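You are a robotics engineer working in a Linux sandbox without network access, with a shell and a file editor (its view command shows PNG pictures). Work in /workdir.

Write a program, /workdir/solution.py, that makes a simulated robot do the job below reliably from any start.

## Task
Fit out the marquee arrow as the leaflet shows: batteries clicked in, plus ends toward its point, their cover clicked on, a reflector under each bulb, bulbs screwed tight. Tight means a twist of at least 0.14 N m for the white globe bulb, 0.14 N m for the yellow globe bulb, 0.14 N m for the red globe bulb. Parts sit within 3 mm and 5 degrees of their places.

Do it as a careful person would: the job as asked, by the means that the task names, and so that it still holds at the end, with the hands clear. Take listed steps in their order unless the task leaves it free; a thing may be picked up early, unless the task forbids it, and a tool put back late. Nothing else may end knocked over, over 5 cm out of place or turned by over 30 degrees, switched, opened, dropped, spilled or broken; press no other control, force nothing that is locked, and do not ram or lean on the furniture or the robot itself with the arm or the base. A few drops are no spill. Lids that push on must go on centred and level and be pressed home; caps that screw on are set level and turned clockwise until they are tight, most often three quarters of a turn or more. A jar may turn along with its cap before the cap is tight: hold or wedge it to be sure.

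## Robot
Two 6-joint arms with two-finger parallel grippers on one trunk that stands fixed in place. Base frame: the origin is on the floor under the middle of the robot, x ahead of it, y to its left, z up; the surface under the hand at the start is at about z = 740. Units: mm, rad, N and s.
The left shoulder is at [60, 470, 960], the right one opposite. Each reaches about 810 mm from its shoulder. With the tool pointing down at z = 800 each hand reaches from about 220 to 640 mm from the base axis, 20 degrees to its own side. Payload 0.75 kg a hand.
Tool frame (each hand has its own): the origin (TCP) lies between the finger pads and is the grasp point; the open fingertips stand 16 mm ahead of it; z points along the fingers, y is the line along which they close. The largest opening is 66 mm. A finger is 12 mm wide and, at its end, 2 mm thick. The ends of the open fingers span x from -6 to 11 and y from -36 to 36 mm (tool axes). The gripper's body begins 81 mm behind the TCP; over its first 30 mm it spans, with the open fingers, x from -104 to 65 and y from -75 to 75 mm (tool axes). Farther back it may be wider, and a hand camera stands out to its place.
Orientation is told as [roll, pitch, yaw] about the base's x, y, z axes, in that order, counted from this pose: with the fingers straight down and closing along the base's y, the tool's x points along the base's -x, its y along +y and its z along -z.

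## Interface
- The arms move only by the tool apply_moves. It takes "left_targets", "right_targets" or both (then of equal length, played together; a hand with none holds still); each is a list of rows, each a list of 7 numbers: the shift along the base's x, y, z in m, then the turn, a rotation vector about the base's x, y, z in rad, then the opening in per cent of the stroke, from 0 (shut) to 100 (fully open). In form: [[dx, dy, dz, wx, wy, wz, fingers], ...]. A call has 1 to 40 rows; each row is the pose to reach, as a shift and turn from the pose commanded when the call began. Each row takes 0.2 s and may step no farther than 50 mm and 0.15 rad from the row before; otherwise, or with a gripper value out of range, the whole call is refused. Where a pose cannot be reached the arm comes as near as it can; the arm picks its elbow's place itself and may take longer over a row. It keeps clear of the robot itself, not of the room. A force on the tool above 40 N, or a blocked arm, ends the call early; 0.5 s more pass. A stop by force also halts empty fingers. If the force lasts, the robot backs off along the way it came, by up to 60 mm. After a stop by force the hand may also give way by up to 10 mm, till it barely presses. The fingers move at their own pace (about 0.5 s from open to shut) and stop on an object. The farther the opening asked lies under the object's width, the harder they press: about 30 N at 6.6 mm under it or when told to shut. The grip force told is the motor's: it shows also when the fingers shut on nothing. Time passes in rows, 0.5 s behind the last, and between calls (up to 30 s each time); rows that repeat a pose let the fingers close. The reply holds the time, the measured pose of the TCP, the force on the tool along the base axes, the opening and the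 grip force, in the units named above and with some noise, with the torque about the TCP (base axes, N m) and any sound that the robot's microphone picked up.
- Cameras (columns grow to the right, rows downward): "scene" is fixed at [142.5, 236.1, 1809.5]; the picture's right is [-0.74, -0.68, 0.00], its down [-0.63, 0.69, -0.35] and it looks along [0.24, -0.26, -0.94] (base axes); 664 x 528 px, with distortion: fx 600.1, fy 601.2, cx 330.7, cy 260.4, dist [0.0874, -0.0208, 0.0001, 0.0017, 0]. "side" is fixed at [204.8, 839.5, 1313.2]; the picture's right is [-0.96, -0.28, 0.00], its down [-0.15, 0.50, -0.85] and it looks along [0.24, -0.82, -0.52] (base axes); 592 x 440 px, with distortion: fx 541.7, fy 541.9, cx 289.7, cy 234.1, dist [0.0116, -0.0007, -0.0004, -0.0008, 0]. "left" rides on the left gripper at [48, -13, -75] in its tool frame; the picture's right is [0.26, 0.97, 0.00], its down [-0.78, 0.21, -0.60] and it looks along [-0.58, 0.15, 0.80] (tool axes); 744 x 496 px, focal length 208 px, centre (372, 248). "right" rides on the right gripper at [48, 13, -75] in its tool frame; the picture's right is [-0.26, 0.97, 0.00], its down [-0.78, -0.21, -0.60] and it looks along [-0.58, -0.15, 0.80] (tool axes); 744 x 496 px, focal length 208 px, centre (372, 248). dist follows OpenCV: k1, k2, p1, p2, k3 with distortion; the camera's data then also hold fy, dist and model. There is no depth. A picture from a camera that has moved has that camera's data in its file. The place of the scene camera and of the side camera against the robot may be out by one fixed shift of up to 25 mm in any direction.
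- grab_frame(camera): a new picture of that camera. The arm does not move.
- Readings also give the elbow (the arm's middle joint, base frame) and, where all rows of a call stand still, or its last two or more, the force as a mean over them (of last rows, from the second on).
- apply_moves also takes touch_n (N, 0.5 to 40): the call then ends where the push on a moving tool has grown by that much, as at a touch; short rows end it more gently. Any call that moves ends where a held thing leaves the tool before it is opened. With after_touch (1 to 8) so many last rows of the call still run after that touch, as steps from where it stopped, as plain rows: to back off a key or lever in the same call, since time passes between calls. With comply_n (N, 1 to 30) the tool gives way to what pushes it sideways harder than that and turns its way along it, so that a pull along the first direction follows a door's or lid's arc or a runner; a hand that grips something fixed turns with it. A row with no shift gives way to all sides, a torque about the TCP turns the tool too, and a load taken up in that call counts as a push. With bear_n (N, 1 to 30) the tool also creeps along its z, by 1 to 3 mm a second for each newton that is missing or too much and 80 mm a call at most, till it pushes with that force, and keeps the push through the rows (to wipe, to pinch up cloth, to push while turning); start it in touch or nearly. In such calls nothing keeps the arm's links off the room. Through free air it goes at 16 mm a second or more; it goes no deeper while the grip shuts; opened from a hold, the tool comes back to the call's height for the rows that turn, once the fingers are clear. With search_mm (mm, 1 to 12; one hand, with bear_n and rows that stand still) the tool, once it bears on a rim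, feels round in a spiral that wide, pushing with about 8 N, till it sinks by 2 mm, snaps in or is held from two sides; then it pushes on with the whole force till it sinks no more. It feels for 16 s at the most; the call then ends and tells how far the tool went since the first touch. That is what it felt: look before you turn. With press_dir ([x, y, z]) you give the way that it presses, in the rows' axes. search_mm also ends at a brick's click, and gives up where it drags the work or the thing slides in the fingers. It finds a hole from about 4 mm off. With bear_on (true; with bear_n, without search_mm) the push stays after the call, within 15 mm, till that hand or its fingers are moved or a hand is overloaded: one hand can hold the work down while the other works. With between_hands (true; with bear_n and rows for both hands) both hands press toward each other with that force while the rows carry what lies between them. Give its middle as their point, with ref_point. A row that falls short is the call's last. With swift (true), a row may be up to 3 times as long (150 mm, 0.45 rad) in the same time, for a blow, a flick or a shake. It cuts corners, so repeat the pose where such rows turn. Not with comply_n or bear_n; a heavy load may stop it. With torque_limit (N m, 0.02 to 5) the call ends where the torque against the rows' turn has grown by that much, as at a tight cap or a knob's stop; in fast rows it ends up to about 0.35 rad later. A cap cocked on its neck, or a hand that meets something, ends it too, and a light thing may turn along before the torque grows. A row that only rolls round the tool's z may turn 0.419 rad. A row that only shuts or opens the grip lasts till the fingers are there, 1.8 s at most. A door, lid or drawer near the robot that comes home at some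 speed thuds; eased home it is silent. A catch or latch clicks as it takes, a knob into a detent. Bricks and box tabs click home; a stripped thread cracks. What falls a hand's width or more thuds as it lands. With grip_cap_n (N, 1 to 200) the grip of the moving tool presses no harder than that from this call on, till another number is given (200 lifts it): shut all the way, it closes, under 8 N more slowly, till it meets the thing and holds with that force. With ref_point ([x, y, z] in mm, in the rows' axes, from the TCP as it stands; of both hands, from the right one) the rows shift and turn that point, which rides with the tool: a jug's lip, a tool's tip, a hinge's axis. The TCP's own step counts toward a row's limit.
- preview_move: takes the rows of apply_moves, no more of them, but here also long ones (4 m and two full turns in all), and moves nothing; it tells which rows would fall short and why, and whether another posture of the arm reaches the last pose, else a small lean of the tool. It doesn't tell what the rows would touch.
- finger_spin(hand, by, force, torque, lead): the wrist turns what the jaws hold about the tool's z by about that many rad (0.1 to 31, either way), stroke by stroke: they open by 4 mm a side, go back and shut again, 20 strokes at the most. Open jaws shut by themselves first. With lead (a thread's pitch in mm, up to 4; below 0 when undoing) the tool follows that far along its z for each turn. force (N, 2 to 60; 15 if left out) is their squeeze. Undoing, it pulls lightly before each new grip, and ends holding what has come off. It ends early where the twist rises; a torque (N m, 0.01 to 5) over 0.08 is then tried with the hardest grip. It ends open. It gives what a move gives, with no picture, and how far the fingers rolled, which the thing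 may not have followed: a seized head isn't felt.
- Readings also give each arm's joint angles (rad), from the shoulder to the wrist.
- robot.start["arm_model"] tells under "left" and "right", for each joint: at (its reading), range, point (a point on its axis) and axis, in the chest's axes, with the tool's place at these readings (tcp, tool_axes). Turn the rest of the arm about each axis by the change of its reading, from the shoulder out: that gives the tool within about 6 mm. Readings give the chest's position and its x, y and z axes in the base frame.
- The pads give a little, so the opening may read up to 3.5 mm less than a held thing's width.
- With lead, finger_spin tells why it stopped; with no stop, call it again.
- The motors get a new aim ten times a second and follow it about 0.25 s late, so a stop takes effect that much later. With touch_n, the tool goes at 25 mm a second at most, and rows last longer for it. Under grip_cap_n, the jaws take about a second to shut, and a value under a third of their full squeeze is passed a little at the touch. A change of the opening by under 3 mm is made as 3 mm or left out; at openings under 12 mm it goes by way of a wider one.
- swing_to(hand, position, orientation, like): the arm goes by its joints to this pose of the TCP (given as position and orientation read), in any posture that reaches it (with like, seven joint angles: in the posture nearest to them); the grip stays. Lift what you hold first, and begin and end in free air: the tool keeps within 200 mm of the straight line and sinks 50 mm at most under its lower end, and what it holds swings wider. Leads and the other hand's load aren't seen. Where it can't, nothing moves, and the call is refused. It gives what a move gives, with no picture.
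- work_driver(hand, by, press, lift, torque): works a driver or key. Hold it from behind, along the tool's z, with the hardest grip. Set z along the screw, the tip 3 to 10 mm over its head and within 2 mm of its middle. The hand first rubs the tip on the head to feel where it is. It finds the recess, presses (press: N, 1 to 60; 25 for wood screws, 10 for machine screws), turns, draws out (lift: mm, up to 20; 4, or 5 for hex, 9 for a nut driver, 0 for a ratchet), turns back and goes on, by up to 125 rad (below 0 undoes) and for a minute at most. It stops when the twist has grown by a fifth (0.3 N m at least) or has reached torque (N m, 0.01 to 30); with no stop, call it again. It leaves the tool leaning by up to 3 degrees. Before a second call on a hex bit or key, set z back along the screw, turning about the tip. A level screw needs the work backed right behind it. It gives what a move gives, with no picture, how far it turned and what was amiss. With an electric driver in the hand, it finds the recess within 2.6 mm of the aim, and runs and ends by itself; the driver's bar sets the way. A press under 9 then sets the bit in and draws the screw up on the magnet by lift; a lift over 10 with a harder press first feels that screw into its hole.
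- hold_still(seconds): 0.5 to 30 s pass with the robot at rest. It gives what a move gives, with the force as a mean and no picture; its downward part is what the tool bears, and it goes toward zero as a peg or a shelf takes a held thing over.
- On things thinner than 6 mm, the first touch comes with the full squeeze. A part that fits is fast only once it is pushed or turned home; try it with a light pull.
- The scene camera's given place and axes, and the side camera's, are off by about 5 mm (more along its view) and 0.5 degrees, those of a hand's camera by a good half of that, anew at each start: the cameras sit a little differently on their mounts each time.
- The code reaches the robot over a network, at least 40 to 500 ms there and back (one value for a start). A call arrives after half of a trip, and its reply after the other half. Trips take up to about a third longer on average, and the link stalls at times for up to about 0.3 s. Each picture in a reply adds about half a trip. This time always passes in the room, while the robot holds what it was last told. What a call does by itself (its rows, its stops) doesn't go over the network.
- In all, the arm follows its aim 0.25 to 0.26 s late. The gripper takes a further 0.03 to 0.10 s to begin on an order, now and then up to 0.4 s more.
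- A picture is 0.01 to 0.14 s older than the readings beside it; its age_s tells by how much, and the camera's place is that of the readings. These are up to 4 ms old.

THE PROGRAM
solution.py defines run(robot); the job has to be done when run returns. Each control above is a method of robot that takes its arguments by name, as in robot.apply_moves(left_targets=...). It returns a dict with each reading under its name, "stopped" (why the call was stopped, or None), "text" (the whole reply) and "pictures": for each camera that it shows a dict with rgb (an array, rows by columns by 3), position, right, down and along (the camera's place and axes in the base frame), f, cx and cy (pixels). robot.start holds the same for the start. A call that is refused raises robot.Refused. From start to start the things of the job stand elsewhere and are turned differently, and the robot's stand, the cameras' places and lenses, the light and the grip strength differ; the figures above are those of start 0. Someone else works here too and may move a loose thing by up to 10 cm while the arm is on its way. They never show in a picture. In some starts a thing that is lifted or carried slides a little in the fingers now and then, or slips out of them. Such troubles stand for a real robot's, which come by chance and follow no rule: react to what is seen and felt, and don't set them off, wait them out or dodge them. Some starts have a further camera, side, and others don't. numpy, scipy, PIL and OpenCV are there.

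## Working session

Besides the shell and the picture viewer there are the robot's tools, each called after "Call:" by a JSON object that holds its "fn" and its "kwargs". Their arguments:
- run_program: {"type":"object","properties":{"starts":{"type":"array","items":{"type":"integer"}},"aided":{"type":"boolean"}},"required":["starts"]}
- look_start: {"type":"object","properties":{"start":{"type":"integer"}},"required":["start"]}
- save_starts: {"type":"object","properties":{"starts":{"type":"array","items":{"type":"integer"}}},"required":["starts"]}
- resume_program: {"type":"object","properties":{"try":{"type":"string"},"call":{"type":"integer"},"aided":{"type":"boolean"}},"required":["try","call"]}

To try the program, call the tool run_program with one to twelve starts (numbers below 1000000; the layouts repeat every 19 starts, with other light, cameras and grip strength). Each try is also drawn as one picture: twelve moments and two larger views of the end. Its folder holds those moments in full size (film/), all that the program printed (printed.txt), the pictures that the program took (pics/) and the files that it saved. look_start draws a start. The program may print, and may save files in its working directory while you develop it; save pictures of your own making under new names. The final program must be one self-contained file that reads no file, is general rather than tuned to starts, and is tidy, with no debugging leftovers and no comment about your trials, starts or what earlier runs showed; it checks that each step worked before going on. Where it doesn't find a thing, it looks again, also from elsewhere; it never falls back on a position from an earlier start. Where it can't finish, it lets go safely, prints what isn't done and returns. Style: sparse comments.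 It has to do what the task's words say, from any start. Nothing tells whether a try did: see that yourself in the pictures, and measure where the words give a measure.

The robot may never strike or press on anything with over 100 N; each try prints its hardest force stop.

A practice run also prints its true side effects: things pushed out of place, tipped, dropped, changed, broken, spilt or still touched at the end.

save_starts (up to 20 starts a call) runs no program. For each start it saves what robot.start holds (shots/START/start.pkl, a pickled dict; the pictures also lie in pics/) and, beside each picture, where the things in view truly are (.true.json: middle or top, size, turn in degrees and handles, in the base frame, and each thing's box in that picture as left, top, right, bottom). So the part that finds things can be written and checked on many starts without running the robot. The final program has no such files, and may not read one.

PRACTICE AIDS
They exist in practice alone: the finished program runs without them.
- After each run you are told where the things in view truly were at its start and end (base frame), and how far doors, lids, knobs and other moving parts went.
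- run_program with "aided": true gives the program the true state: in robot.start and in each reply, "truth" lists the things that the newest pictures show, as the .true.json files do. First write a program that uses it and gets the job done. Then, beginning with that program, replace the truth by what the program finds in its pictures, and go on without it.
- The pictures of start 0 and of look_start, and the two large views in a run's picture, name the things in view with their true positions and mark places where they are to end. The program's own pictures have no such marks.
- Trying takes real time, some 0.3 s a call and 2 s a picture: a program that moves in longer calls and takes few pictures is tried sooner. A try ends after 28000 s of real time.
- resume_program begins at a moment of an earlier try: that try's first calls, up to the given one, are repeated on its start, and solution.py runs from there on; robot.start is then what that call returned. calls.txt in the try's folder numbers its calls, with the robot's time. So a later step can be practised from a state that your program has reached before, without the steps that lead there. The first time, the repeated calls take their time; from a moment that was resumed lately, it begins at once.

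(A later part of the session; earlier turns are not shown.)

```bash
cd /workdir; cat src/h_job.py; cat src/f_bench.py
```

```text
# ----------------------------------------------------------------- the job

STEPS = ([('battery', k) for k in range(3)] + [('cover', 0)] + [('reflector', k) for k in range(5)]
         + [(BULBS[k], k) for k in range(4, -1, -1)])
# Views of the arrow for calibration: place on the arrow, height, yaw, lean and roll.
CALIBRATION_VIEWS = [(0, 0, 900, 0, 0.3, 0), (60, -30, 865, 0.9, 0.1, 0.15), (-70, 20, 855, -0.9, 0.15, -0.15),
                     (0, 40, 845, 0.3, 0.55, 0.2), (40, 0, 845, -0.5, 0.4, -0.3), (-30, -30, 835, 0, 0, 0)]
GREY_RING = np.vstack([segment(a + 22 * out, b + 22 * out, out, 12, None)[0] for a, b, _, out in walls()])


class Job:
    def __init__(self, robot):
        self.robot, self.bench, self.scene_pose, self.refuted = robot, None, None, []
        self.hands = [Hand(robot, name) for name in ('left', 'right')]

    @property
    def remaining(self):
        return [step for step in STEPS if not self.bench or step not in self.bench.fitted]

    def scene(self):
        view = View(self.robot.grab_frame(camera='scene')['pictures']['scene'])
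        view.pose = self.scene_pose or view.pose
        return view

    def park(self, but=None):
        for hand in self.hands:
            if hand is not but:
                hand.park()

    # Getting to know the table

    def calibrate(self, hand, calibration):
        shoulder, good = hand.chain.base.p, 0
        for k, (u, v, z, yaw, lean, roll) in enumerate(CALIBRATION_VIEWS):
            point = lifted(calibration.arrow(calibration.x)([u, v, 0])[:2], z)
            out = unit((point - shoulder) * [1, 1, 0])
            tool = Pose(point, rot(out * roll) @ pointing(point, heading(out) + yaw, lean).R)
            while hand.chain.span(tool) > hand.SPAN - 5:
                tool = tool.shifted(-10 * out)
            hand.move(tool)
            view = hand.look()
            if k < 3:
                calibration.add_fingers(view)
            good += calibration.add_arrow(view)
        hand.move(hand.tool.shifted(80 * UP))
        hand.park()
        P('calibrated', hand.name, good, len(calibration.fingers))  #D
        return good >= 4

    def set_up(self):
        self.park()
        for _ in range(4):
            before = find_arrow(self.scene())
            if not before:
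                continue
            calibration = Calibration(self.hands, before.pose)
            if not all(self.calibrate(hand, calibration) for hand in self.hands):
                continue
            view = self.scene()
            after = find_arrow(view)
            if after and np.abs(view.project(after.pose(RIM)) - view.project(before.pose(RIM))).max() < 1.5:
                break
        else:
            raise Trouble('the arrow is not found')
        arrow = calibration.arrow(calibration.x)
        self.scene_pose = view.pose = arrow * after.pose.inv * view.pose
        survey = self.survey(view, arrow)
        trays = {name: survey.tray(name) for name in TRAYS}
        if not all(trays.values()):
            raise Trouble('the trays are not found')
        self.bench = Bench(arrow, trays, survey.clutter())
        for hand in self.hands:
            hand.bench = self.bench
        P('arrow', state_of(arrow), tb('arrow'))  #D
        self.list_parts(survey)

    @staticmethod
    def survey(view, arrow):
        ring = arrow(GREY_RING)
        ring = ring[view.sees(ring)] if view.sees(ring).any() else ring
        return Survey(view, np.median(sample(view.rgb, view.project(ring)), 0))

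    def list_parts(self, survey, keep=False):
        """Notes the likeliest places of the parts that are still to be fitted."""
        bench, eye = self.bench, survey.view.pose.p
        wanted = [name for name, _ in self.remaining]
        taken = [Part(name, bench.arrow * bench.seat(name, k)) for name, k in bench.fitted] + self.refuted
        bench.loose = bench.loose if keep else []
        found = [(score, name, pose) for name in set(wanted) for score, pose in survey.things(name)]
        for score, name, pose in sorted(found, key=lambda f: -f[0]):
            def on_ray(z):
                return pose.p + (pose.p - eye) * (z - pose.p[2]) / (pose.p - eye)[2]

            ground = bench.ground_at(pose.p)
            if name in BULBS:
                racked = bench.ground_at(on_ray(IN_RACK)) == RACK_TOP
                pose = Pose(on_ray(IN_RACK if racked else min(ground, RACK_TOP) + KINDS[name].rest))
            else:
                ground = ground if ground != TRAY_RIM else TRAY_FLOOR
                pose = Pose([*on_ray(ground + 9)[:2], ground + KINDS[name].rest], pose.R) * (LYING if name == 'battery' else Pose(NO_FORCE))
            known = [part for part in taken if part.kind == name or (part.kind, name) == ('reflector', 'white')]
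            if (ground <= RACK_TOP and sample(bench.inside, cells([pose.p]))[0] > -170
                    and all(norm((part.pose.p - pose.p)[:2]) > 14 for part in known)
                    and all(norm((part.pose.p - pose.p)[:2]) > 28 for part in bench.loose)
                    and sum(part.kind == name for part in bench.loose) < wanted.count(name)):
                bench.loose.append(Part(name, pose, eye, score))
                P('listed', name, pose.p.round(), score, tb(name, pose.p))  #D

    def look_again(self):
        """Finds the arrow and the loose parts anew in the scene camera's picture."""
        self.park()
        view = self.scene()
        self.find_arrow(view)
        self.list_parts(self.survey(view, self.bench.arrow))

    def find_arrow(self, view):
        fit = find_arrow(view, self.bench.fitted)
        P('scene arrow', fit and (state_of(fit.pose), fit.score), 'had', state_of(self.bench.arrow), tb('arrow'))  #D
        if fit:
            self.bench.arrow = flat(*state_of(fit.pose), ARROW_FOOT)

    def search(self, name):
        """A loose part of a kind; if none is known, it is looked for from the scene camera and the hands."""
        bench = self.bench
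        places = [(hand, place) for hand in self.hands for place in (bench.trays[hand.name].p, bench.home.p)]
        for look in [None, 'scene'] + places[::1 if name in ('battery', 'reflector') else -1]:
            if look == 'scene':
                self.look_again()
            elif look:
                hand, place = look
                self.park(but=hand)
                out = (place - hand.chain.base.p) * [1, 1, 0]
                hand.travel(pointing(lifted((hand.chain.base.p + unit(out) * min(norm(out), 560))[:2], 960), heading(out), 0.5))
                self.list_parts(self.survey(hand.look(), bench.arrow), keep=True)
            parts = [part for part in bench.loose if part.kind == name]
            if parts:
                return min(parts, key=lambda part: (part.score < 0.6, self.distance(self.hand_for(part), part)))
        self.refuted = []
        raise Trouble(f'no {name} is found')

    # The work

    @staticmethod
    def distance(hand, part):
        return norm((part.pose.p - hand.chain.base.p)[:2])

    def hand_for(self, part):
        usual = self.hands[part.kind not in ('battery', 'reflector')]
        return min(self.hands, key=lambda hand: (self.distance(hand, part) > 700, hand is not usual))

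    def need(self, name, k, hand=None):
        """Which hand has to reach which point of the arrow, and from how far it can."""
        hand = hand or self.hands[name not in ('battery', 'reflector')]
        return hand, self.bench.seat(name, k).p, 645 if name == 'reflector' else 574

    def arrange(self, needs):
        """Slides the arrow until the first need is met or, with none, until it is back in its place."""
        bench = self.bench
        for _ in range(8):
            state = state_of(bench.arrow)
            if bench.serves(state, *needs[0][:2], needs[0][2] + 10) if needs else bench.at_home(state, 32):
                return
            routes = Routes(bench)
            corners = routes.toward([bench.serves(routes.states, *need) for need in needs] + [bench.at_home(routes.states, 20)])
            way = [np.linspace(a, b, int(norm((b - a) * Routes.LEVER) / 9) + 2)[1:] for a, b in zip(corners, corners[1:])]
            arrows = [bench.arrow] + [flat(*state, ARROW_FOOT) for leg in way for state in leg]
            hand, (_, grip, served) = max(((hand, hand.pull(arrows)) for hand in self.hands), key=lambda o: o[1][0])
            P('route', np.array(corners).round(2).tolist(), hand.name, grip and (grip.p, slant(grip)), len(served), len(arrows) - 1)  #D
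            if not served:
                break
            self.park(but=hand)
            hand.slide(grip, served)
            hand.park()
            self.find_arrow(self.scene())
        raise Trouble('the arrow cannot be slid where it is needed')

    def fit(self, name, k):
        bench = self.bench
        hand = next((hand for hand in self.hands if hand.held), None)
        for _ in range(4):
            if hand and hand.held:
                break
            part = self.search(name)
            hand = self.hand_for(part)
            self.arrange([self.need(name, k, hand)] + [self.need(*step) for step in self.remaining[1:]])
            self.park(but=hand)
            seat = bench.arrow * bench.seat(name, k)
            if not hand.take(part, seat):
                hand.put_down(seat)
        if not hand.held:
            raise Trouble(f'the {name} cannot be taken the right way round')
        (hand.screw_in if name in BULBS else hand.set_in if name == 'reflector' else hand.click_in)(k)
        hand.move(hand.tool.shifted(30 * UP))
        if not hand.seated(name, k):
            raise Trouble(f'the {name} is not in its seat')
        bench.fitted.add((name, k))
        self.refuted = []

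    def recover(self, lay_down):
        """Gets the hands clear after a step went wrong, and looks at the table again."""
        for hand in self.hands:
            if hand.tool.p[2] < 900:
                if hand.held and abs(hand.width - KINDS[hand.held.kind].width + 1.5) > 3.5:
                    hand.held = None
                hand.move(hand.tool.shifted(30 * UP))
                if hand.held and lay_down:
                    hand.put_down()
        if any(hand.held for hand in self.hands):
            self.find_arrow(self.scene())
        else:
            self.look_again()

    def insist(self, action, *arguments):
        for attempt in range(6):
            try:
                if attempt:
                    self.recover(lay_down=attempt % 2 == 0)
                return action(*arguments)
            except Trouble as trouble:
                print('Trying again:', trouble)
                P('TROUBLE', trouble)  #D
                checkpoint(self, 'trouble')  #D
                if isinstance(trouble, Missing):
                    self.refuted += [trouble.part] * bool(attempt)
        raise Trouble('it failed six times')

    def work(self):
        if not self.bench:
            self.set_up()
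        for step in self.remaining:
            checkpoint(self, step)  #D
            self.insist(self.fit, *step)
        checkpoint(self, 'home')  #D
        self.insist(self.arrange, [])

    def leave(self):
        for hand in self.hands:
            try:
                if hand.held:
                    hand.put_down()
                hand.park()
            except Trouble as trouble:
                print(f'The {hand.name} hand could not be cleared: {trouble}')


def run(robot):
    job = Job(robot)
    try:
        job.work()
    except Trouble as trouble:
        print(f'Not finished ({trouble}). Not done:', ', '.join(f'{name} {k + 1}' for name, k in job.remaining) or 'the arrow is not back in its place')
    job.leave()


# --------------------------------------------------------------- the bench

BATTERY_SEAT, COVER_SEAT, BULB_SEAT, THREAD, PITCH = 15.0, 16.0, 48.0, 9.0, 3.0
ALL_WAYS = unit(np.array(list(np.ndindex(3, 3, 3))) - 1.0)
LYING = Pose([0, 0, 0], rot_y(math.pi / 2))


class Part:
    def __init__(self, kind, pose, eye=None, score=1.0):
        self.kind, self.pose, self.eye, self.score = kind, pose, eye, score

    @property
    def surface(self):
        centres, radii = self.pose(self.balls[:, :3]), self.balls[:, 3:]
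        return np.vstack([centres + radii * way for way in ALL_WAYS])

    @property
    def balls(self):
        """Spheres, as x, y, z and radius in its own frame, that together hold the part."""
        if self.kind == 'battery':
            return np.array([[0, 0, z, 7.5] for z in range(-20, 21, 5)])
        if self.kind == 'reflector':
            return np.array([[r * math.cos(a), r * math.sin(a), z, 5] for a in ROUND[::2] for r, z in ((20, 12), (12, 5))])
        if self.kind == 'cover':
            return np.array([[x, y, 4, 6] for x in range(-28, 29, 7) for y in range(-24, 25, 8)]
                            + [[x, 0, 15, 6] for x in range(-10, 11, 5)], float)
        return np.array([[0, 0, 0, GLOBE], [0, 0, -19, 9.5], [0, 0, -27, 6.5], [0, 0, -32, 6.5]])


class Missing(Trouble):
    def __init__(self, part):
        super().__init__(f'the {part.kind} is not where it was seen')
        self.part = part


@lru_cache(None)
def gripper_points(opening):
    """Points on the fingers, the gripper's body and the camera, in the tool frame."""
    points = []
    for back in (0, 3, 7, 12, 18, 25, 33, 42, 52, 65, 85):
        for x in np.linspace(max(-1.6 - 0.36 * back, -27), min(8 + 0.2 * back + 0.5 * max(0, back - 50), 27), 3):
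            for y in (0.1 * back, min(2.4 + 0.426 * back, 28)):
                points += [[x, side * (opening / 2 + y), 16 - back] for side in (1, -1)]
    points += [[x, y, -81] for x in np.linspace(-104, 65, 12) for y in np.linspace(-75, 75, 11) if min(abs(x), abs(y)) < 46]
    points += [[x, y, -111] for x in (-108, 70) for y in np.linspace(-45, 45, 7)]
    return np.array(points + [[x, y, -68] for x in (40, 60) for y in (-28, -14, 0, 14, 28)])


def cells(points):
    """Columns and rows of points in the maps."""
    return ((np.asarray(points)[..., :2] - GRID[0, 0]) / PIXEL)[..., ::-1]


def stamp(heights, corners, top, filled=True):
    layer, polygon = np.zeros_like(heights), [np.int32(cells(corners) * 16)]
    if filled:
        cv2.fillPoly(layer, polygon, top, shift=4)
    else:
        cv2.polylines(layer, polygon, True, top, 2, shift=4)
    np.maximum(heights, layer, out=heights)


def stamp_ball(heights, centre, radius):
    column, row = cells(centre).round().astype(int)
    window = slice(max(row - 12, 0), max(row + 13, 0)), slice(max(column - 12, 0), max(column + 13, 0))
    rise = radius ** 2 - ((GRID[window] - centre[:2]) ** 2).sum(-1)
    heights[window] = np.maximum(heights[window], (centre[2] + np.sqrt(np.abs(rise))) * (rise > 0))


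def widened(heights, margin):
    size = 2 * round(margin / PIXEL) + 1
    return cv2.dilate(heights, cv2.getStructuringElement(cv2.MORPH_ELLIPSE, (size, size)))


def headroom(heights, poses, points):
    """For each pose, how far the lowest of the points that ride on it is above what lies under it."""
    world = np.einsum('nij,kj->nki', [pose.R for pose in poses], points) + np.array([pose.p for pose in poses])[:, None]
    margin = 0.06 * np.linalg.norm(points, axis=1)
    return (world[..., 2] - margin - sample(heights, cells(world).round())).min(1)


class Bench:
    """What is known of the table: trays, clutter, the arrow with its fitted parts, and loose parts."""

    def __init__(self, arrow, trays, clutter):
        self.arrow, self.home, self.trays = arrow, arrow, trays
        self.loose, self.fitted = [], set()
        self.ground = np.full(GRID.shape[:2], TABLE, np.float32)
        for name, tray in trays.items():
            stamp(self.ground, tray(rectangle(*TRAYS[name])), TRAY_FLOOR)
            stamp(self.ground, tray(rectangle(*np.subtract(TRAYS[name], 2))), TRAY_RIM, filled=False)
        stamp(self.ground, trays['right'](rectangle(70, 100, 45)), RACK_TOP)
        corners = np.vstack([trays[name](rectangle(*TRAYS[name])) for name in trays] + [arrow(lifted(OUTLINE, 0))])
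        self.known = cv2.convexHull(np.float32(corners[:, :2]))[:, 0].astype(float)
        self.inside = np.float32(depth_inside(self.known, GRID))
        clutter = np.uint8((clutter > 0) & (self.inside < -5))
        depth = cv2.distanceTransform(clutter, cv2.DIST_L2, 3) * PIXEL
        self.ground = np.maximum(self.ground, (TABLE + np.minimum(30 + 1.4 * depth, 150)) * clutter).astype(np.float32)

    @staticmethod
    def seat(kind, k):
        """Where a part belongs, in the arrow's frame."""
        if kind == 'battery':
            return LYING.shifted(HOLDER + [0, (0, SLOT_PITCH, -SLOT_PITCH)[k], BATTERY_SEAT])
        if kind == 'cover':
            return Pose(HOLDER + COVER_SEAT * UP)
        return Pose(SOCKETS[k] + UP * (FLOOR if kind == 'reflector' else BULB_SEAT))

    def ground_at(self, point):
        return float(sample(self.ground, cells([point]).round())[0])

    def serves(self, states, arm, point, reach):
        """Whether the arm can press down on that point of the arrow, in each of the arrow's states."""
        world = placed(states, point)
        near = np.linalg.norm((world - arm.chain.base.p)[..., :2], axis=-1) < reach
        return (near & (sample(self.inside, cells(world)) > 0))[..., 0]

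    def at_home(self, states, within):
        return np.linalg.norm(placed(states, OUTLINE) - placed(state_of(self.home), OUTLINE), axis=-1).max(-1) < within

    def heights(self, without=None, arrow=True, walls=True):
        heights, parts = self.ground.copy(), list(self.loose)
        if arrow:
            outline = self.arrow(lifted(OUTLINE, 0))
            stamp(heights, outline, ARROW_FOOT + FLOOR)
            stamp(heights, outline, ARROW_FOOT + WALL_TOP * walls, filled=False)
            stamp(heights, self.arrow(rectangle(29, 28.5, HOLDER[0])), ARROW_FOOT + 22)
            for socket in SOCKETS:
                stamp(heights, self.arrow(arc(socket, SOCKET_RADIUS, ROUND, None)[0]), ARROW_FOOT + SOCKET_TOP)
            parts += [Part(kind, self.arrow * self.seat(kind, k)) for kind, k in self.fitted]
        for part in parts:
            if part is not without:
                for ball in part.balls:
                    stamp_ball(heights, part.pose(ball[:3]), ball[3])
        return heights


# -------------------------------------------------------- moving the arrow

RIM = np.vstack([segment(a, b, out, int(norm(b - a) / 12) + 2, None)[0] for a, b, _, out in walls()])
WEIGHT_CENTRE, OVERHANG = vec(-10, 0, 0), 125


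def state_of(arrow):
    return vec(*arrow.p[:2], arrow.yaw)


def placed(states, points):
    """Where points of the arrow lie in each state."""
    x, y, yaw = np.moveaxis(np.asarray(states)[..., None], -2, 0)
    c, s, (u, v) = np.cos(yaw), np.sin(yaw), np.atleast_2d(points).T[:2]
    return lifted(np.stack([x + c * u - s * v, y + s * u + c * v], -1), TABLE)


def drag_load(before, after):
    """Force and moment about its origin that slide the arrow, per unit of friction, in its own frame."""
    feet = lifted(OUTLINE, 0)
    ways = unit((before.inv * after)(feet) - feet)
    return ways.mean(0), np.cross(feet, ways).mean(0)[2]


class Routes:
    """The ways along which the arrow can slide over the table from where it is. A state is x, y, yaw."""

    STEP = vec(10, 10, math.radians(7.5))
    LEVER = vec(1, 1, 160)

    def __init__(self, bench):
        self.bench, self.start = bench, state_of(bench.arrow)
        blocked = bench.heights(arrow=False) > TABLE + 1
        blocked |= bench.inside < np.where(GRID[..., 0] > bench.known[:, 0].mean(), -60, -OVERHANG)
        self.gaps = cv2.distanceTransform(np.uint8(~blocked), cv2.DIST_L2, 5) * PIXEL - 1
        self.least = min(6.0, float(self.gap(self.start)) - 2)
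        counts = vec(30, 24, 24).astype(int)
        axes = [np.arange(-n, n + (k < 2)) for k, n in enumerate(counts)]
        self.states = self.start + np.stack(np.meshgrid(*axes, indexing='ij'), -1) * self.STEP
        gap = np.stack([self.gap(states) for states in self.states])
        toll = np.where(gap >= self.least, 1 + (np.maximum(0, 25 - gap) / 9) ** 2, np.inf)
        toll[[0, -1]] = toll[:, [0, -1]] = np.inf
        index, links = np.arange(toll.size).reshape(toll.shape), []
        for step in np.array(list(np.ndindex(3, 3, 3))[14:]) - 1:
            cost = norm(step * self.STEP * self.LEVER) * (toll + np.roll(toll, step, (0, 1, 2))) / 2
            links.append([a[np.isfinite(cost)] for a in (cost, index, np.roll(index, step, (0, 1, 2)))])
        cost, a, b = (np.concatenate(column) for column in zip(*links))
        self.links = np.r_[cost, cost], np.r_[a, b], np.r_[b, a]
        self.states, self.toll = self.states.reshape(-1, 3), toll.ravel()
        self.costs, self.before = self.spread(np.where(index == index[tuple(counts)], 0, np.inf).ravel())

    def spread(self, prices):
        """For each state the least sum of a way's cost and the price at its end; and the next state on it."""
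        count, ends, (cost, a, b) = len(prices), np.flatnonzero(np.isfinite(prices)), self.links
        graph = csr_matrix((np.r_[cost, prices[ends] + 1], (np.r_[a, np.full(len(ends), count)], np.r_[b, ends])),
                           shape=(count + 1,) * 2)
        return [column[:count] for column in csgraph.dijkstra(graph, indices=count, return_predecessors=True)]

    def gap(self, states):
        """The arrow's distance from other things; below zero where it might tip off the table."""
        held = sample(self.bench.inside, cells(placed(states, WEIGHT_CENTRE)))[..., 0] > 25
        return np.where(held, sample(self.gaps, cells(placed(states, RIM))).min(-1), -99)

    def toward(self, goals):
        """Corners of the way to the first of some sets of states, with an eye on the later ones."""
        prices = np.zeros(len(self.states))
        for goal in goals[:0:-1]:
            if np.isfinite(self.costs[goal]).any():
                prices = np.where(goal, prices + 3 * self.toll, np.inf)
                prices = np.minimum(prices, self.spread(prices)[0] + 250)
        total = np.where(goals[0], self.costs + prices + 10 * self.toll, np.inf)
        if not np.isfinite(total.min()):
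            raise Trouble('the arrow cannot be slid into reach')
        way = [int(np.argmin(total))]
        while self.before[way[-1]] < len(total):
            way.append(self.before[way[-1]])
        way = self.states[way[::-1]]
        way[:, 2] = np.unwrap(way[:, 2])
        gaps, corners, k = self.gap(way), [way[0]], 0
        while k < len(way) - 1:
            k = next(n for n in range(len(way) - 1, k, -1) if n == k + 1 or self.direct(way[k:n + 1], gaps[k:n + 1]))
            corners.append(way[k])
        return corners

    def direct(self, way, gaps):
        wanted = np.minimum(np.interp(np.linspace(0, 1, 40), np.linspace(0, 1, len(gaps)), gaps) - 3, 16)
        return bool((self.gap(np.linspace(way[0], way[-1], 40)) >= np.maximum(wanted, self.least - 1)).all())
```

```bash
cd /workdir; cat src/b_see.py src/c_cal.py
```

```text
# ----------------------------------------------------------------- cameras

FINGER_EDGES = np.array([[[-2.8, 0.33, 12.55], [-23.94, 6.14, -45.87]],
                         [[8.1, 2.52, 15.19], [14.56, 16.15, -16.82]],
                         [[7.0, 0.12, 15.86], [0.52, 0.0, 15.6]],
                         [[-19.12, 7.75, -60.96], [-19.16, 7.74, -69.96]],
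                         [[18.63, 27.05, -60.08], [18.54, 27.14, -66.04]]])
FINGER_HULLS = [[[8, 0, 16], [8, 2.4, 16], [-1.6, 0, 16], [-1.6, 2.4, 16], [18.8, 5.5, -38],
                 [18.8, 25, -38], [-26.5, 6.5, -53], [-26.5, 27, -53], [-24, 7, -59], [18, 7, -59]],
                [[x, y, z] for y in (6, 28) for x, z in
                 ((19, -37), (24.5, -43), (26.5, -49), (26, -54.5), (23, -58.5), (18.6, -60), (0, -50))],
                [[x, y, z] for x in (-19.2, 18.7) for y in (7.6, 27.2) for z in (-57, -72)]]

FEATURES = {'red': (1, -2, 1), 'green': (-1, 2, -1), 'blue': (-1, 0, 1), 'wood': (1, 0, -1),
            'bright': (0.3, 0.4, 0.3), 'dark': (-0.3, -0.4, -0.3)}


def strength(rgb, feature):
    """A colour, or a step in colour, as a number; the feature 'any' counts every difference."""
    if feature == 'any':
        colour = rgb - rgb.mean(-1, keepdims=True)
        return np.sqrt((rgb ** 2).mean(-1) + 4 * (colour ** 2).sum(-1))
    return rgb @ np.float32(FEATURES[feature])


def sample(image, uv):
    uv = np.asarray(uv, np.float32)
    count, width = uv.size // 2, int(uv.size ** 0.5) + 1
    square = np.resize(uv, (count // width + 1, width, 2))
    values = cv2.remap(image, square, None, cv2.INTER_LINEAR, borderMode=cv2.BORDER_REPLICATE)
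    return values.reshape((-1,) + image.shape[2:])[:count].reshape(uv.shape[:-1] + image.shape[2:])


class View:
    """One picture with its camera."""

    def __init__(self, picture):
        self.rgb = picture['rgb'].astype(np.float32)
        self.focal = vec(picture['f'], picture.get('fy', picture['f']))
        self.centre = vec(picture['cx'] - 0.5, picture['cy'])
        self.dist = picture.get('dist')
        u, _, v = np.linalg.svd(np.c_[picture['right'], picture['down'], picture['along']])
        self.pose = Pose(picture['position'], u @ v)
        self.arm = None

    def project(self, points, pose=None):
        pose = pose or self.pose
        local = (np.asarray(points, float) - pose.p) @ pose.R
        xy = local[..., :2] / np.maximum(local[..., 2:], 1.0)
        if self.dist is not None:
            k1, k2, p1, p2, k3 = self.dist
            x, y = xy[..., 0], xy[..., 1]
            r = np.minimum(x * x + y * y, 2)
            g = 1 + r * (k1 + r * (k2 + r * k3))
            xy = np.stack([x * g + 2 * p1 * x * y + p2 * (r + 2 * x * x),
                           y * g + 2 * p2 * x * y + p1 * (r + 2 * y * y)], -1)
        return np.clip(xy * self.focal + self.centre, -9999, 9999)

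    @cached_property
    def hidden(self):
        """Pixels at the picture's border or behind the fingers."""
        mask = np.ones(self.rgb.shape[:2], np.uint8)
        mask[3:-3, 3:-3] = 0
        if self.arm:
            mask[465:] = 1
            for side in (1, -1):
                for hull in FINGER_HULLS:
                    points = (np.array(hull) + [0, self.width / 2, 0]) * [1, side, 1]
                    uv = self.project(points, self.arm.mount).round().astype(np.int32)
                    cv2.fillConvexPoly(mask, cv2.convexHull(uv), 1)
        return cv2.dilate(mask, np.ones((5, 5), np.uint8))

    def within(self, frame):
        """The same picture, with its camera given in another frame."""
        view = copy.copy(self)
        view.pose = frame.inv * self.pose
        return view

    def past(self, part):
        """The same picture, with what a part in the hand covers hidden."""
        view = copy.copy(self)
        view.hidden = self.hidden.copy()
        uv = self.project(part.surface, self.arm.mount)
        cv2.fillConvexPoly(view.hidden, cv2.convexHull(uv.round().astype(np.int32)), 1)
        return view

    def sees(self, points):
        return sample(self.hidden, self.project(points)) == 0

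    @cached_property
    def gradients(self):
        smooth = cv2.GaussianBlur(self.rgb, (0, 0), 1.1)
        return [cv2.Sobel(smooth, -1, *order, ksize=1) for order in ((1, 0), (0, 1))]

    def edginess(self, points, tangents, outward, feature):
        """How much each point lies on such an edge, from -1 to 1; 0 where it is hidden."""
        uv = self.project(points)
        normals = unit(self.project(points + 0.1 * tangents) - uv)[..., ::-1] * [1, -1]
        normals *= np.sign(((self.project(points + 0.1 * outward) - uv) * normals).sum(-1, keepdims=True))
        across, down = (sample(gradient, uv) for gradient in self.gradients)
        fall = strength(-across * normals[..., :1] - down * normals[..., 1:], feature)
        slant = strength(across * normals[..., 1:] - down * normals[..., :1], feature)
        return np.tanh((fall - np.abs(slant)) / 16) * (sample(self.hidden, uv) == 0)


# ------------------------------------------------------------ edge fitting

def segment(a, b, outward, count, feature):
    """Edge points: (places, tangents, outward directions, the feature that is higher inside)."""
    a, b = np.asarray(a, float), np.asarray(b, float)
    places = a + np.linspace(0, 1, count)[:, None] * (b - a)
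    return places, np.tile(unit(b - a), (count, 1)), np.tile(outward, (count, 1)).astype(float), feature


def arc(centre, radius, angles, feature, outward=1.0, upward=0.0):
    radial = np.c_[np.cos(angles), np.sin(angles), np.zeros(len(angles))]
    return centre + radius * radial, np.cross(UP, radial), outward * radial + upward * UP, feature


def search_edges(view, feature, uv, normals, reach):
    """The strongest falling step of a feature along each normal: offset and strength."""
    steps = np.arange(-reach - 1, reach + 1.01, 0.5)
    along = normals[:, ::-1] * [1, -1]
    line = uv[:, None] + steps[:, None] * normals[:, None]
    profile = sum(sample(view.rgb, line + k * along[:, None]) for k in (-1, 0, 1)) / 3
    slope = strength(cv2.GaussianBlur(profile[:, :-2] - profile[:, 2:], (5, 1), 1.0), feature)
    steps = steps[1:-1]
    best = np.argmax((slope * (1 - 0.5 * (steps / reach) ** 2))[:, 1:-1], 1) + 1
    a, b, c = (slope[np.arange(len(best)), best + k] for k in (-1, 0, 1))
    offset = steps[best] + 0.5 * np.clip(0.5 * (a - c) / np.minimum(a - 2 * b + c, -1e-6), -1, 1)
    return offset, b * ((b >= a) & (b >= c))


class Fit:
    """A model's pose from its edges in some pictures, held near a prior pose by spread."""

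    def __init__(self, views, model, prior, spread, reaches=(8, 5, 3, 2), start=None, masked=True):
        self.pose, self.score, self.count, self.info = start or prior, 0.0, 0, np.zeros((6, 6))
        spread = np.asarray(spread, float)
        self.stiffness = np.linalg.inv(spread) if spread.ndim == 2 else np.diag(1 / spread ** 2)
        for reach in reaches:
            edges = [self.measure(view, model, reach, masked) for view in views]
            self.total = sum(total for _, total in edges)
            found = [(view, points) for view, (points, _) in zip(views, edges) if len(points)]
            if sum(len(points) for _, points in found) < 6:
                self.score, self.count = 0.0, 0
                return
            for scale in (reach / 2, reach / 4, max(reach / 6, 0.35)):
                misfit = self.step(found, prior, scale)
            self.count = int((np.abs(misfit) < 0.8).sum())
            self.score = self.count / self.total

    def measure(self, view, model, reach, masked):
        """Rows of model place, picture place and picture normal; and how many were looked for."""
        found, total = [np.zeros((0, 7))], 0
        for places, tangents, outward, feature in model(self.pose.inv(view.pose.p)):
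            world = self.pose(places)
            uv = view.project(world)
            along = unit(view.project(self.pose(places + 0.1 * tangents)) - uv)
            normals = along[:, ::-1] * [1, -1]
            normals *= np.sign(((view.project(self.pose(places + 0.1 * outward)) - uv) * normals).sum(1))[:, None]
            seen = view.sees(world) if masked else ((uv > 4) & (uv < vec(*view.rgb.shape[1::-1]) - 5)).all(1)
            if not seen.any():
                continue
            total += int(seen.sum())
            places, uv, normals = places[seen], uv[seen], normals[seen]
            offset, steepness = search_edges(view, feature, uv, normals, reach)
            targets = uv + offset[:, None] * normals
            good = steepness > 4
            if masked:
                good &= sample(view.hidden, targets) == 0
            found.append(np.c_[places, targets, normals][good])
        return np.vstack(found), total

    def step(self, found, prior, scale):
        misfit, J = [], []
        for view, points in found:
            world, targets, normals = self.pose(points[:, :3]), points[:, 3:5], points[:, 5:]
            uv = view.project(world)
            slopes = np.stack([((view.project(world + 0.01 * e) - uv) * normals).sum(1) for e in np.eye(3)], 1) / 0.01
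            misfit.append(((uv - targets) * normals).sum(1))
            J.append(np.c_[slopes, np.cross(world - self.pose.p, slopes)])
        misfit, J = np.concatenate(misfit), np.vstack(J)
        weights = 1 / (1 + (misfit / scale) ** 2) ** 2 / max(0.6, scale) ** 2
        self.info = J.T @ (weights[:, None] * J)
        pull = J.T @ (weights * misfit) + self.stiffness @ self.pose.minus(prior)
        change = -np.linalg.solve(self.info + self.stiffness, pull)
        self.pose = self.pose.nudged(change)
        return misfit + J @ change

    @property
    def doubt(self):
        return np.sqrt(np.diag(np.linalg.inv(self.info + self.stiffness)))


def finger_model(width):
    outward = [[-1, 0, 0], [1, 1, 0], [0, 0, 1], [-1, 0, 0], [1, 1, 0]]
    edges = []
    for side in (vec(1, 1, 1), vec(1, -1, 1)):
        for ends, out, count in zip(FINGER_EDGES + [0, width / 2, 0], outward, (14, 12, 4, 6, 4)):
            edges.append(segment(*(ends * side), side * out, count, 'dark'))
    return lambda eye: edges


# --------------------------------------------------------------- the arrow

OUTLINE = np.array([[-190, -46.9], [15.2, -46.9], [15.2, -114.75], [190, 0],
                    [15.2, 114.75], [15.2, 46.9], [-190, 46.9]])
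ARROW_FOOT, WALL, WALL_TOP, FLOOR = TABLE + 2, 2.7, 19.9, 3.3
SOCKETS = np.array([[-67.9, 0, 0], [2.15, 0, 0], [56.2, 44.95, 0], [56.2, -44.95, 0], [112.2, 0, 0]])
BULBS = ('white', 'white', 'yellow', 'yellow', 'red')
SOCKET_RADIUS, SOCKET_TOP = 9.35, 21.8
HOLDER = vec(-138, 0, 0)
SLOT_PITCH = 18.2


def walls():
    for a, b in zip(OUTLINE, np.roll(OUTLINE, -1, 0)):
        along = unit(np.r_[b - a, 0])
        yield np.r_[a, 0], np.r_[b, 0], along, np.cross(along, UP)


def tube_edges(eye, foot, radius, height, feature, count=9):
    """Outline of an upright cylinder."""
    facing = heading(eye - foot)
    half = math.acos(min(1, radius / norm((eye - foot)[:2])))
    return [arc(foot, radius, facing + half * np.linspace(-0.85, 0.85, count), feature),
            arc(foot + height * UP, radius, facing + math.pi + (math.pi - half) * np.linspace(-0.9, 0.9, count), feature)]


def arrow_model(fitted=()):
    """Outline of the red walls and of the sockets, as far as no fitted part hides them."""
    def edges(eye):
        parts = []
        for a, b, along, out in walls():
            ahead = (eye - a) @ out
            a, b, count = a + 6 * along, b - 6 * along, int(norm(b - a) / 6)
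            outer = UP * (0 if ahead > 0 else WALL_TOP)
            inner = UP * (FLOOR if ahead < -WALL else WALL_TOP) - WALL * out
            parts += [segment(a + outer, b + outer, out, count, 'red'), segment(a + inner, b + inner, -out, count, 'red')]
        for k, socket in enumerate(SOCKETS):
            hidden = (('reflector', k) in fitted) + ((BULBS[k], k) in fitted)
            parts += tube_edges(eye, socket + FLOOR * UP, SOCKET_RADIUS, SOCKET_TOP - FLOOR, 'dark', 6)[hidden:]
        return merged(parts)
    return edges


def merged(parts):
    features = sorted({part[3] for part in parts})
    return [(*(np.vstack([part[k] for part in parts if part[3] == feature]) for k in range(3)), feature)
            for feature in features]


# ------------------------------------------------------------- calibration

class Calibration:
    """Estimates an arm's joint zeros and its camera's mount from views of the arrow and the fingers."""

    SPREAD = np.r_[0.02, 0.015, 0.015, 0.04, 0.03, 0.06, 3, 3, 3, 0.004, 0.004, 1, 1, 1, 3, 3, 3, 0.004, 0.004, 0.004]
    SCATTER = vec(0.3, 0.3, 0.3, 0.0012, 0.0012, 0.0012)

    def __init__(self, arms, arrow):
        self.arms, self.guess = arms, vec(*arrow.p[:2], arrow.yaw)
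        self.spread = np.r_[np.tile(self.SPREAD, len(arms)), 20, 20, 0.03]
        self.x = np.zeros(len(self.spread))
        self.cov = np.eye(len(self.x))
        self.sightings, self.fingers = [], []
        for arm in arms:
            arm.chain, arm.mount = arm.nominal, arm.nominal_mount

    def unpack(self, x, arm):
        k = len(self.SPREAD) * self.arms.index(arm)
        errors = (x * self.spread)[k:k + len(self.SPREAD)]
        return Chain(arm.nominal.model, arm.nominal.chest, errors[:14]), arm.nominal_mount.nudged(errors[14:])

    def arrow(self, x):
        return flat(*(self.guess + (x * self.spread)[-3:]), ARROW_FOOT)

    def misfits(self, x):
        parts = {arm: self.unpack(x, arm) for arm in self.arms}
        rows = []
        for arm, q, seen, weight in self.sightings:
            chain, mount = parts[arm]
            rows.append(weight @ seen.minus((chain.pose(q) * mount).inv * self.arrow(x)))
        for arm, seen, weight in self.fingers:
            rows.append(weight @ seen.minus(parts[arm][1].inv))
        return np.concatenate([row / (1 + row @ row / 60) ** 0.25 for row in rows] + [x])

    def weight(self, fit, camera, scatter):
        """The fitted pose in the camera's frame, and the weight of an error in it."""
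        turn = np.kron(np.eye(2), camera.R.T)
        cov = turn @ np.linalg.inv(fit.info + 1e-6 * np.eye(6)) @ turn.T
        seen = camera.inv * fit.pose
        lever = np.eye(6)
        lever[:3, 3:] = np.cross(np.eye(3), seen.p).T
        cov += lever @ np.diag(scatter ** 2) @ lever.T
        return seen, np.linalg.inv(np.linalg.cholesky(cov))

    def solve(self):
        result = least_squares(self.misfits, self.x, method='lm', xtol=1e-4, ftol=1e-4)
        self.x, self.cov = result.x, np.linalg.inv(result.jac.T @ result.jac)
        for arm in self.arms:
            arm.chain, arm.mount = self.unpack(self.x, arm)

    def add_fingers(self, view):
        arm = view.arm
        fit = Fit([view.within(view.pose * arm.mount.inv)], finger_model(view.width), Pose([0, 0, 0]), [3, 3, 3, 0.005, 0.005, 0.005],
                  (22, 14, 8, 4, 2), masked=False)
        if fit.score > 0.6:
            self.fingers.append((arm, *self.weight(fit, arm.mount, self.SCATTER / 2)))
            self.solve()
        return fit.score > 0.6

    def add_arrow(self, view):
        def expected(x):
            chain, mount = self.unpack(x, view.arm)
            return view.pose * (chain.pose(view.q) * mount).inv * self.arrow(x)

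        view.pose = view.arm.chain.pose(view.q) * view.arm.mount
        prior = expected(self.x)
        J = np.array([expected(self.x + 0.01 * e).minus(prior) for e in np.eye(len(self.x))]).T / 0.01
        cov = 2 * J @ self.cov @ J.T + np.diag((4 * self.SCATTER) ** 2)
        draws = np.random.default_rng(0).multivariate_normal(np.zeros(6), cov, 3000)
        middle = np.vstack([segment(a, b, out, 12, '')[0] - out * WALL / 2 + UP * 12 for a, b, _, out in walls()])
        turned = np.einsum('nij,kj->nki', Rotation.from_rotvec(draws[:, 3:]).as_matrix() @ prior.R, middle)
        redness = cv2.GaussianBlur(np.clip(strength(view.rgb, 'red'), 0, 50) * (view.hidden == 0), (0, 0), 2.0)
        scores = sample(redness, view.project(turned + prior.p + draws[:, None, :3])).sum(1)
        fits = [Fit([view], arrow_model(), prior, cov, (12, 8, 5, 3, 2), prior.nudged(draws[k]))
                for k in np.argsort(-scores)[:5]]
        fit = max(fits, key=lambda f: f.count)
        good = fit.score > 0.6 and fit.count > 80
        if good:
            self.sightings.append((view.arm, view.q, *self.weight(fit, view.pose, self.SCATTER)))
            self.solve()
        return good
```

```bash
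cd /workdir; cat src/d_parts.py src/e_survey.py
```

```text
# --------------------------------------------------------------- the parts
# Frames: battery, z to its plus end from its middle; bulb, z away from its base from the
# globe's middle; reflector and cover, z up from the foot, the cover's x along its handle.

GLOBE, BULB_LENGTH = 20.0, 38.0
ROUND = np.linspace(0, 2 * math.pi, 36, endpoint=False)


def flanks(eye, radius, low, high, count, feature):
    """The two straight outlines of a cylinder along z, and the angles that face the eye."""
    facing, half = heading(eye), math.acos(min(1, radius / max(norm(eye[:2]), 1e-6)))
    radials = [rot_z(facing + side * half)[:, 0] for side in (1, -1)]
    lines = [segment(radius * r + low * UP, radius * r + high * UP, r, count, feature) for r in radials]
    return lines, facing + half * np.linspace(-0.75, 0.75, 7)


def battery_model(eye):
    green, facing = flanks(eye, 6.8, -22, 6, 10, 'green')
    white, _ = flanks(eye, 6.9, 11, 21, 4, 'any')
    ends = [arc(z * UP, 6.9, facing, feature, 0, up)
            for z, feature, up in ((8.2, 'green', 1), (-25, 'green', -1), (23.5, 'any', 1))]
    return merged(green + white + ends)


def reflector_model(eye):
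    return merged([arc(16 * UP, 24.1, ROUND, 'blue'), arc(3 * UP, 10, ROUND[::2], 'blue', -1)])


def cover_model(eye):
    parts = []
    for s in (1, -1):
        z = 0 if s * eye[0] > 32.5 else 8.4
        parts += [segment([32.5 * s, -25, z], [32.5 * s, 25, z], [s, 0, 0], 14, 'dark'),
                  segment([-28, 28.3 * s, 8.4], [28, 28.3 * s, 8.4], [0, s, 0], 14, 'any')]
        if s * eye[0] > 23:
            parts.append(segment([15 * s, -4, 19.6], [15 * s, 4, 19.6], [s, 0, 0], 4, 'bright'))
        if s * eye[1] > 13:
            parts.append(segment([-13, 5.1 * s, 19.6], [13, 5.1 * s, 19.6], [0, s, 0], 8, 'bright'))
    return merged(parts)


def clear_of_globe(points, eye):
    """Which points the eye sees past a globe at the origin."""
    rays = unit(points - eye)
    depth = -(rays @ eye)
    return (np.linalg.norm(np.cross(rays, eye), axis=-1) > GLOBE + 0.5) | (np.linalg.norm(points - eye, axis=-1) < depth)


def globe_model(eye):
    d = norm(eye)
    radius = GLOBE * math.sqrt(max(0.01, 1 - (GLOBE / d) ** 2))
    places, tangents, outward, feature = arc(UP * GLOBE ** 2 / d, radius, ROUND, 'any')
    R = turn_onto(UP, eye).T
    return [(places @ R, tangents @ R, outward @ R, feature)]


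def bulb_model(eye):
    (places, tangents, outward, _), = globe_model(eye)
    bare = -outward[:, 2] < 0.8 * norm(unit(eye)[:2]) + 1.5 * max(0, unit(eye)[2] - 0.75)
    neck, facing = flanks(eye, 8.9, -19.5, -24, 4, 'any')
    base, _ = flanks(eye, 5.8, -26.5, -34, 5, 'any')
    stem = merged(neck + base + [arc(-24.7 * UP, 8.9, facing, 'any', 0, -1)])[0]
    seen = clear_of_globe(stem[0], eye)
    return merged([(places[bare], tangents[bare], outward[bare], 'any'), (*(part[seen] for part in stem[:3]), 'any')])


def disc(radius, step=1.25):
    steps = np.arange(-int(radius / step), int(radius / step) + 1) * step
    return np.array([[x, y, 0] for x in steps for y in steps if math.hypot(x, y) <= radius])


def locate(views, model, guesses, shifts, spread):
    """The best fit of a model at one of some poses, moved by one of some shifts."""
    candidates = []
    for pose in guesses:
        scores = 0
        for view in views:
            for places, tangents, outward, feature in model(pose.inv(view.pose.p)):
                scores += view.edginess(pose(places) + shifts[:, None], tangents @ pose.R.T, outward @ pose.R.T, feature).sum(1)
        candidates += [(scores[k], pose.shifted(shifts[k])) for k in np.argsort(-scores)[:2]]
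    candidates.sort(key=lambda c: -c[0])
    fits = [Fit(views, model, pose, spread, (5, 3, 2, 2)) for _, pose in candidates[:4]]
    return max(fits, key=lambda fit: fit.count)


def bulb_axis(views, centre, near=UP, within=math.pi):
    """The direction from a bulb's base to its globe that best explains the pictures."""
    k = np.arange(4000) + 0.5
    z = 1 - 2 * k / len(k)
    axes = np.c_[np.sqrt(1 - z * z)[:, None] * np.c_[np.cos(2.39996 * k), np.sin(2.39996 * k)], z]
    axes = axes[axes @ near >= math.cos(within)][:, None]
    outline = np.array([(depth, side * radius) for side in (1, -1) for depth, radius in
                        ((20, 8.9), (22, 8.9), (24, 8.9), (27, 5.8), (29.5, 5.8), (32, 5.8), (34, 5.8))])
    neck = np.array([(depth, side) for depth in (19, 21.5, 24) for side in (-6, -2, 2, 6)])
    base = np.array([(depth, side) for depth in (28, 31, 34, 37) for side in (-3, 0, 3)])
    scores = 0
    for view in views:
        eye = view.pose.p - centre
        ring = centre + 0.7 * globe_model(eye)[0][0]
        if not view.sees(ring).any():
            continue
        own = np.median(sample(view.rgb, view.project(ring[view.sees(ring)])), 0) + 8
        sideways = unit(np.cross(axes, eye))

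        def at(spots):
            points = sideways * spots[:, 1:] - axes * spots[:, :1]
            beside = np.linalg.norm(np.cross(unit(points - eye), eye), axis=-1) > GLOBE + 0.7
            seen = view.sees(centre + points) & clear_of_globe(points, eye)
            return centre + points, seen & beside, seen & ~beside

        def alike(points):
            colours = sample(view.rgb, view.project(points)) + 8
            hue = np.linalg.norm(unit(colours) - unit(own), axis=-1)
            shade = np.minimum(np.log(colours.sum(-1) / own.sum()), 0)
            return np.exp(-(hue / 0.12) ** 2 - (shade / 0.4) ** 2)

        points, beside, before = at(outline)
        scores += ((view.edginess(points, axes, sideways, 'any') - 0.3) * (beside | before)).sum(1)
        points, beside, _ = at(neck)
        scores += ((alike(points) - 0.5) * beside).sum(1)
        points, beside, before = at(base)
        ribs = np.abs(view.edginess(points, sideways, axes, 'bright'))
        scores += ((0.5 - alike(points)) * before + (ribs - 0.25) * (beside | before)).sum(1)
    return axes[np.argmax(scores), 0], float(np.max(scores))


# -------------------------------------------------------------- the survey

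PIXEL = 2.0
GRID = np.stack(np.meshgrid(np.arange(60, 900, PIXEL), np.arange(-760, 760, PIXEL), indexing='ij'), -1)


def lifted(xy, z):
    xy = np.asarray(xy, float)
    return np.concatenate([xy, np.full(xy.shape[:-1] + (1,), z)], -1)


def from_above(view, z):
    """The picture laid on a level plane, and where it is valid."""
    uv = view.project(lifted(GRID, z))
    ahead = (lifted(GRID, z) - view.pose.p) @ view.pose.R[:, 2] > 1
    return sample(view.rgb, uv), (sample(view.hidden, uv) == 0) & ahead


def stencil(layers, yaw, radius):
    """A filter that takes a weighted mean over each of some regions: (weight, test of x and y)."""
    steps = np.arange(-int(radius / PIXEL), int(radius / PIXEL) + 1) * PIXEL
    x, y = np.meshgrid(steps, steps, indexing='ij')
    x, y = x * math.cos(yaw) + y * math.sin(yaw), y * math.cos(yaw) - x * math.sin(yaw)
    return np.float32(sum(weight * test(x, y) / test(x, y).sum() for weight, test in layers))


def match(terms, yaws, radius):
    """The best score over yaws, at each place, of (map, layers) terms; and that yaw."""
    best, turn = np.full(GRID.shape[:2], -9, np.float32), np.zeros(GRID.shape[:2])
    for yaw in yaws:
        score = sum(cv2.filter2D(np.float32(image), -1, stencil(layers, yaw, radius), borderType=cv2.BORDER_CONSTANT)
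                    for image, layers in terms)
        turn[score > best] = yaw
        best = np.maximum(best, score)
    return best, turn


def peaks(score, turn, z, least, apart, most):
    score, found = score.copy(), []
    while len(found) < most and score.max() > least:
        k = np.unravel_index(np.argmax(score), score.shape)
        found.append((float(score[k]), flat(*GRID[k], turn[k], z)))
        score[np.linalg.norm(GRID - GRID[k], axis=-1) < apart] = -9
    return found


def depth_inside(polygon, xy):
    """Distance from a polygon's edge, below zero outside."""
    xy = np.asarray(xy, float)[..., :2]
    nearest, inside = np.full(xy.shape[:-1], np.inf), np.zeros(xy.shape[:-1], bool)
    for a, b in zip(polygon[:, :2], np.roll(polygon[:, :2], -1, 0)):
        d, e = xy - a, b - a
        t = np.clip(d @ e / (e @ e), 0, 1)
        nearest = np.minimum(nearest, np.hypot(d[..., 0] - t * e[0], d[..., 1] - t * e[1]))
        crosses = (a[1] > xy[..., 1]) != (b[1] > xy[..., 1])
        inside ^= crosses & ((d[..., 0] * e[1] - d[..., 1] * e[0]) * e[1] < 0)
    return np.where(inside, nearest, -nearest)


def find_arrow(view, fitted=()):
    """The arrow's pose as this view has it, or None."""
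    image, valid = from_above(view, ARROW_FOOT + 12)
    red = np.clip(strength(image, 'red') / (image.mean(-1) + 20) * 4 - 0.3, 0, 1) * valid
    red = cv2.GaussianBlur(red, (0, 0), 1.5)
    steps = np.arange(-210, 211, 1.0)
    depth = np.float32(depth_inside(OUTLINE, np.stack(np.meshgrid(steps, steps, indexing='ij'), -1)))

    def band(low, high):
        return lambda x, y: np.abs(sample(depth, np.stack([y, x], -1) + 210) - (low + high) / 2) < (high - low) / 2

    layers = [(1, band(-2, 5)), (-1, band(14, 30))]
    found = peaks(*match([(red, layers)], np.radians(np.arange(0, 360, 3)), 205), ARROW_FOOT, 0.08, 60, 2)
    fits = [Fit([view], arrow_model(fitted), pose, [8, 8, 15, 0.01, 0.01, 0.05], (6, 4, 3, 2)) for _, pose in found]
    return max((fit for fit in fits if fit.score > 0.35), key=lambda fit: fit.count, default=None)


# Colours against the table's grey: ranges of log(red / green), log(blue / green), log(brightness).
COLOURS = {'red': ((0.7, 9), (-0.8, 0.4), (-1.5, 0.6)),
           'yellow': ((0.02, 0.38), (-9, -0.7), (-1.0, 0.7)),
           'white': ((-0.09, 0.06), (-0.06, 0.14), (0.2, 9)),
           'silver': ((-0.1, 0.03), (0.015, 0.16), (-0.15, 9)),
           'paper': ((-0.09, 0.09), (-0.08, 0.14), (0.3, 9)),
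           'cloth': ((0.36, 0.9), (-9, -0.45), (-1.6, 0.4)),
           'green': ((-9, -0.2), (-0.7, 0), (-1.5, 0.5)),
           'dark': ((-0.25, 0.12), (-0.12, 0.3), (-9, -0.65)),
           'wood': ((0.035, 0.35), (-0.5, -0.09), (-1.0, 0.6)),
           'rack': ((0.13, 0.35), (-0.5, -0.12), (-1.0, -0.15))}
TRAYS = {'left': (160, 115), 'right': (140, 115)}
TRAY_FLOOR, TRAY_RIM, RACK_TOP = TABLE + 4, TABLE + 13, TABLE + 19


def share(rgb, grey, colour):
    """How well each pixel has a colour, from 0 to 1."""
    rgb = (rgb + 2) / (grey + 2)
    values = np.log(rgb[..., 0] / rgb[..., 1]), np.log(rgb[..., 2] / rgb[..., 1]), np.log(rgb.mean(-1))
    result = 1.0
    for value, (low, high), soft in zip(values, COLOURS[colour], (0.04, 0.05, 0.16)):
        result = result * np.clip(np.minimum(value - low, high - value) / soft + 0.5, 0, 1)
    return result


def box(half_x, half_y, x0=0.0):
    return lambda x, y: (np.abs(x - x0) <= half_x) & (np.abs(y) <= half_y)


def frame(half_x, half_y, low, high, x0=0.0):
    return lambda x, y: box(half_x + high, half_y + high, x0)(x, y) & ~box(half_x + low, half_y + low, x0)(x, y)


def ring(low, high):
    return lambda x, y: (np.hypot(x, y) >= low) & (np.hypot(x, y) <= high)


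def rectangle(half_x, half_y, x0=0.0):
    return np.array([[x0 + sx * half_x, sy * half_y, 0] for sx, sy in ((-1, -1), (1, -1), (1, 1), (-1, 1))], float)


def tray_model(half):
    def edges(eye):
        corners, parts = rectangle(*half), []
        for a, b in zip(corners, np.roll(corners, -1, 0)):
            out = np.cross(unit(b - a), UP)
            z = UP * (0 if (eye - a) @ out > 0 else TRAY_RIM - TABLE)
            parts.append(segment(a + z, b + z, out, 30, 'wood'))
        return merged(parts)
    return edges


class Survey:
    """Finds things in a picture from above, by colour and shape."""

    def __init__(self, view, grey):
        self.view, self.grey, self.planes = view, grey, {}

    def colour(self, name, z):
        if z not in self.planes:
            self.planes[z] = from_above(self.view, z)
        image, valid = self.planes[z]
        return share(image, self.grey, name) * valid

    def tray(self, name):
        half = TRAYS[name]
        terms = [(self.colour('wood', TRAY_FLOOR + 2), [(1, frame(*half, -30, -2)), (-1, frame(*half, 4, 24))]),
                 (self.colour('rack', RACK_TOP), [(0.7 if name == 'right' else -0.7, box(66, 96, 45))])]
        found = peaks(*match(terms, np.radians(np.arange(0, 360, 4)), 230), TABLE, 0.35, 100, 1)
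        return found and Fit([self.view], tray_model(half), found[0][1], [5, 5, 0.1, 1e-3, 1e-3, 0.04], (5, 3, 2)).pose

    def clutter(self):
        """Where the leaflet's board or a cloth stands or hides the table."""
        image = np.uint8(self.colour('paper', TABLE) + self.colour('cloth', TABLE) > 0.5)
        outlines, _ = cv2.findContours(cv2.morphologyEx(image, cv2.MORPH_OPEN, np.ones((3, 3), np.uint8)),
                                       cv2.RETR_EXTERNAL, cv2.CHAIN_APPROX_SIMPLE)
        image[:] = 0
        for outline in outlines:
            if cv2.contourArea(outline) * PIXEL ** 2 > 70 ** 2:
                cv2.fillConvexPoly(image, cv2.convexHull(outline), 1)
        return image

    def things(self, kind):
        """Scores and rough poses of loose parts of a kind, the likeliest first."""
        yaws, z = [0.0], TABLE + 12
        white = self.colour('white', z)
        if kind == 'battery':
            yaws = np.radians(np.arange(0, 360, 10))
            green = self.colour('green', z)
            terms = [(green, [(0.8, box(14, 4, -8)), (-1, frame(17, 7, 3, 9, -8))]),
                     (white, [(0.3, box(5, 4, 16)), (-0.6, frame(25, 7, 4, 14))])]
        elif kind == 'cover':
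            yaws = np.radians(np.arange(0, 180, 6))
            terms = [(self.colour('dark', z), [(1, box(30, 26)), (-1.2, frame(32, 28, 5, 14))]),
                     (white, [(-0.6, frame(32, 28, 5, 14))])]
        elif kind == 'reflector':
            silver = np.maximum(white, self.colour('silver', z))
            terms = [(silver, [(1, ring(13, 22)), (-0.4, ring(0, 6)), (-0.8, ring(29, 36))])]
        else:
            found = []
            for z in (TABLE + 21, TABLE + 43):
                terms = [(self.colour(kind, z), [(0.6, ring(0, 7)), (0.4, ring(8, 16)), (-1, ring(24, 32))])]
                found += peaks(*match(terms, yaws, 34), z, 0.4, 30, 5)
            return sorted(found, key=lambda f: -f[0])
        return peaks(*match(terms, yaws, 64), z, 0.35, 25, 8)
```

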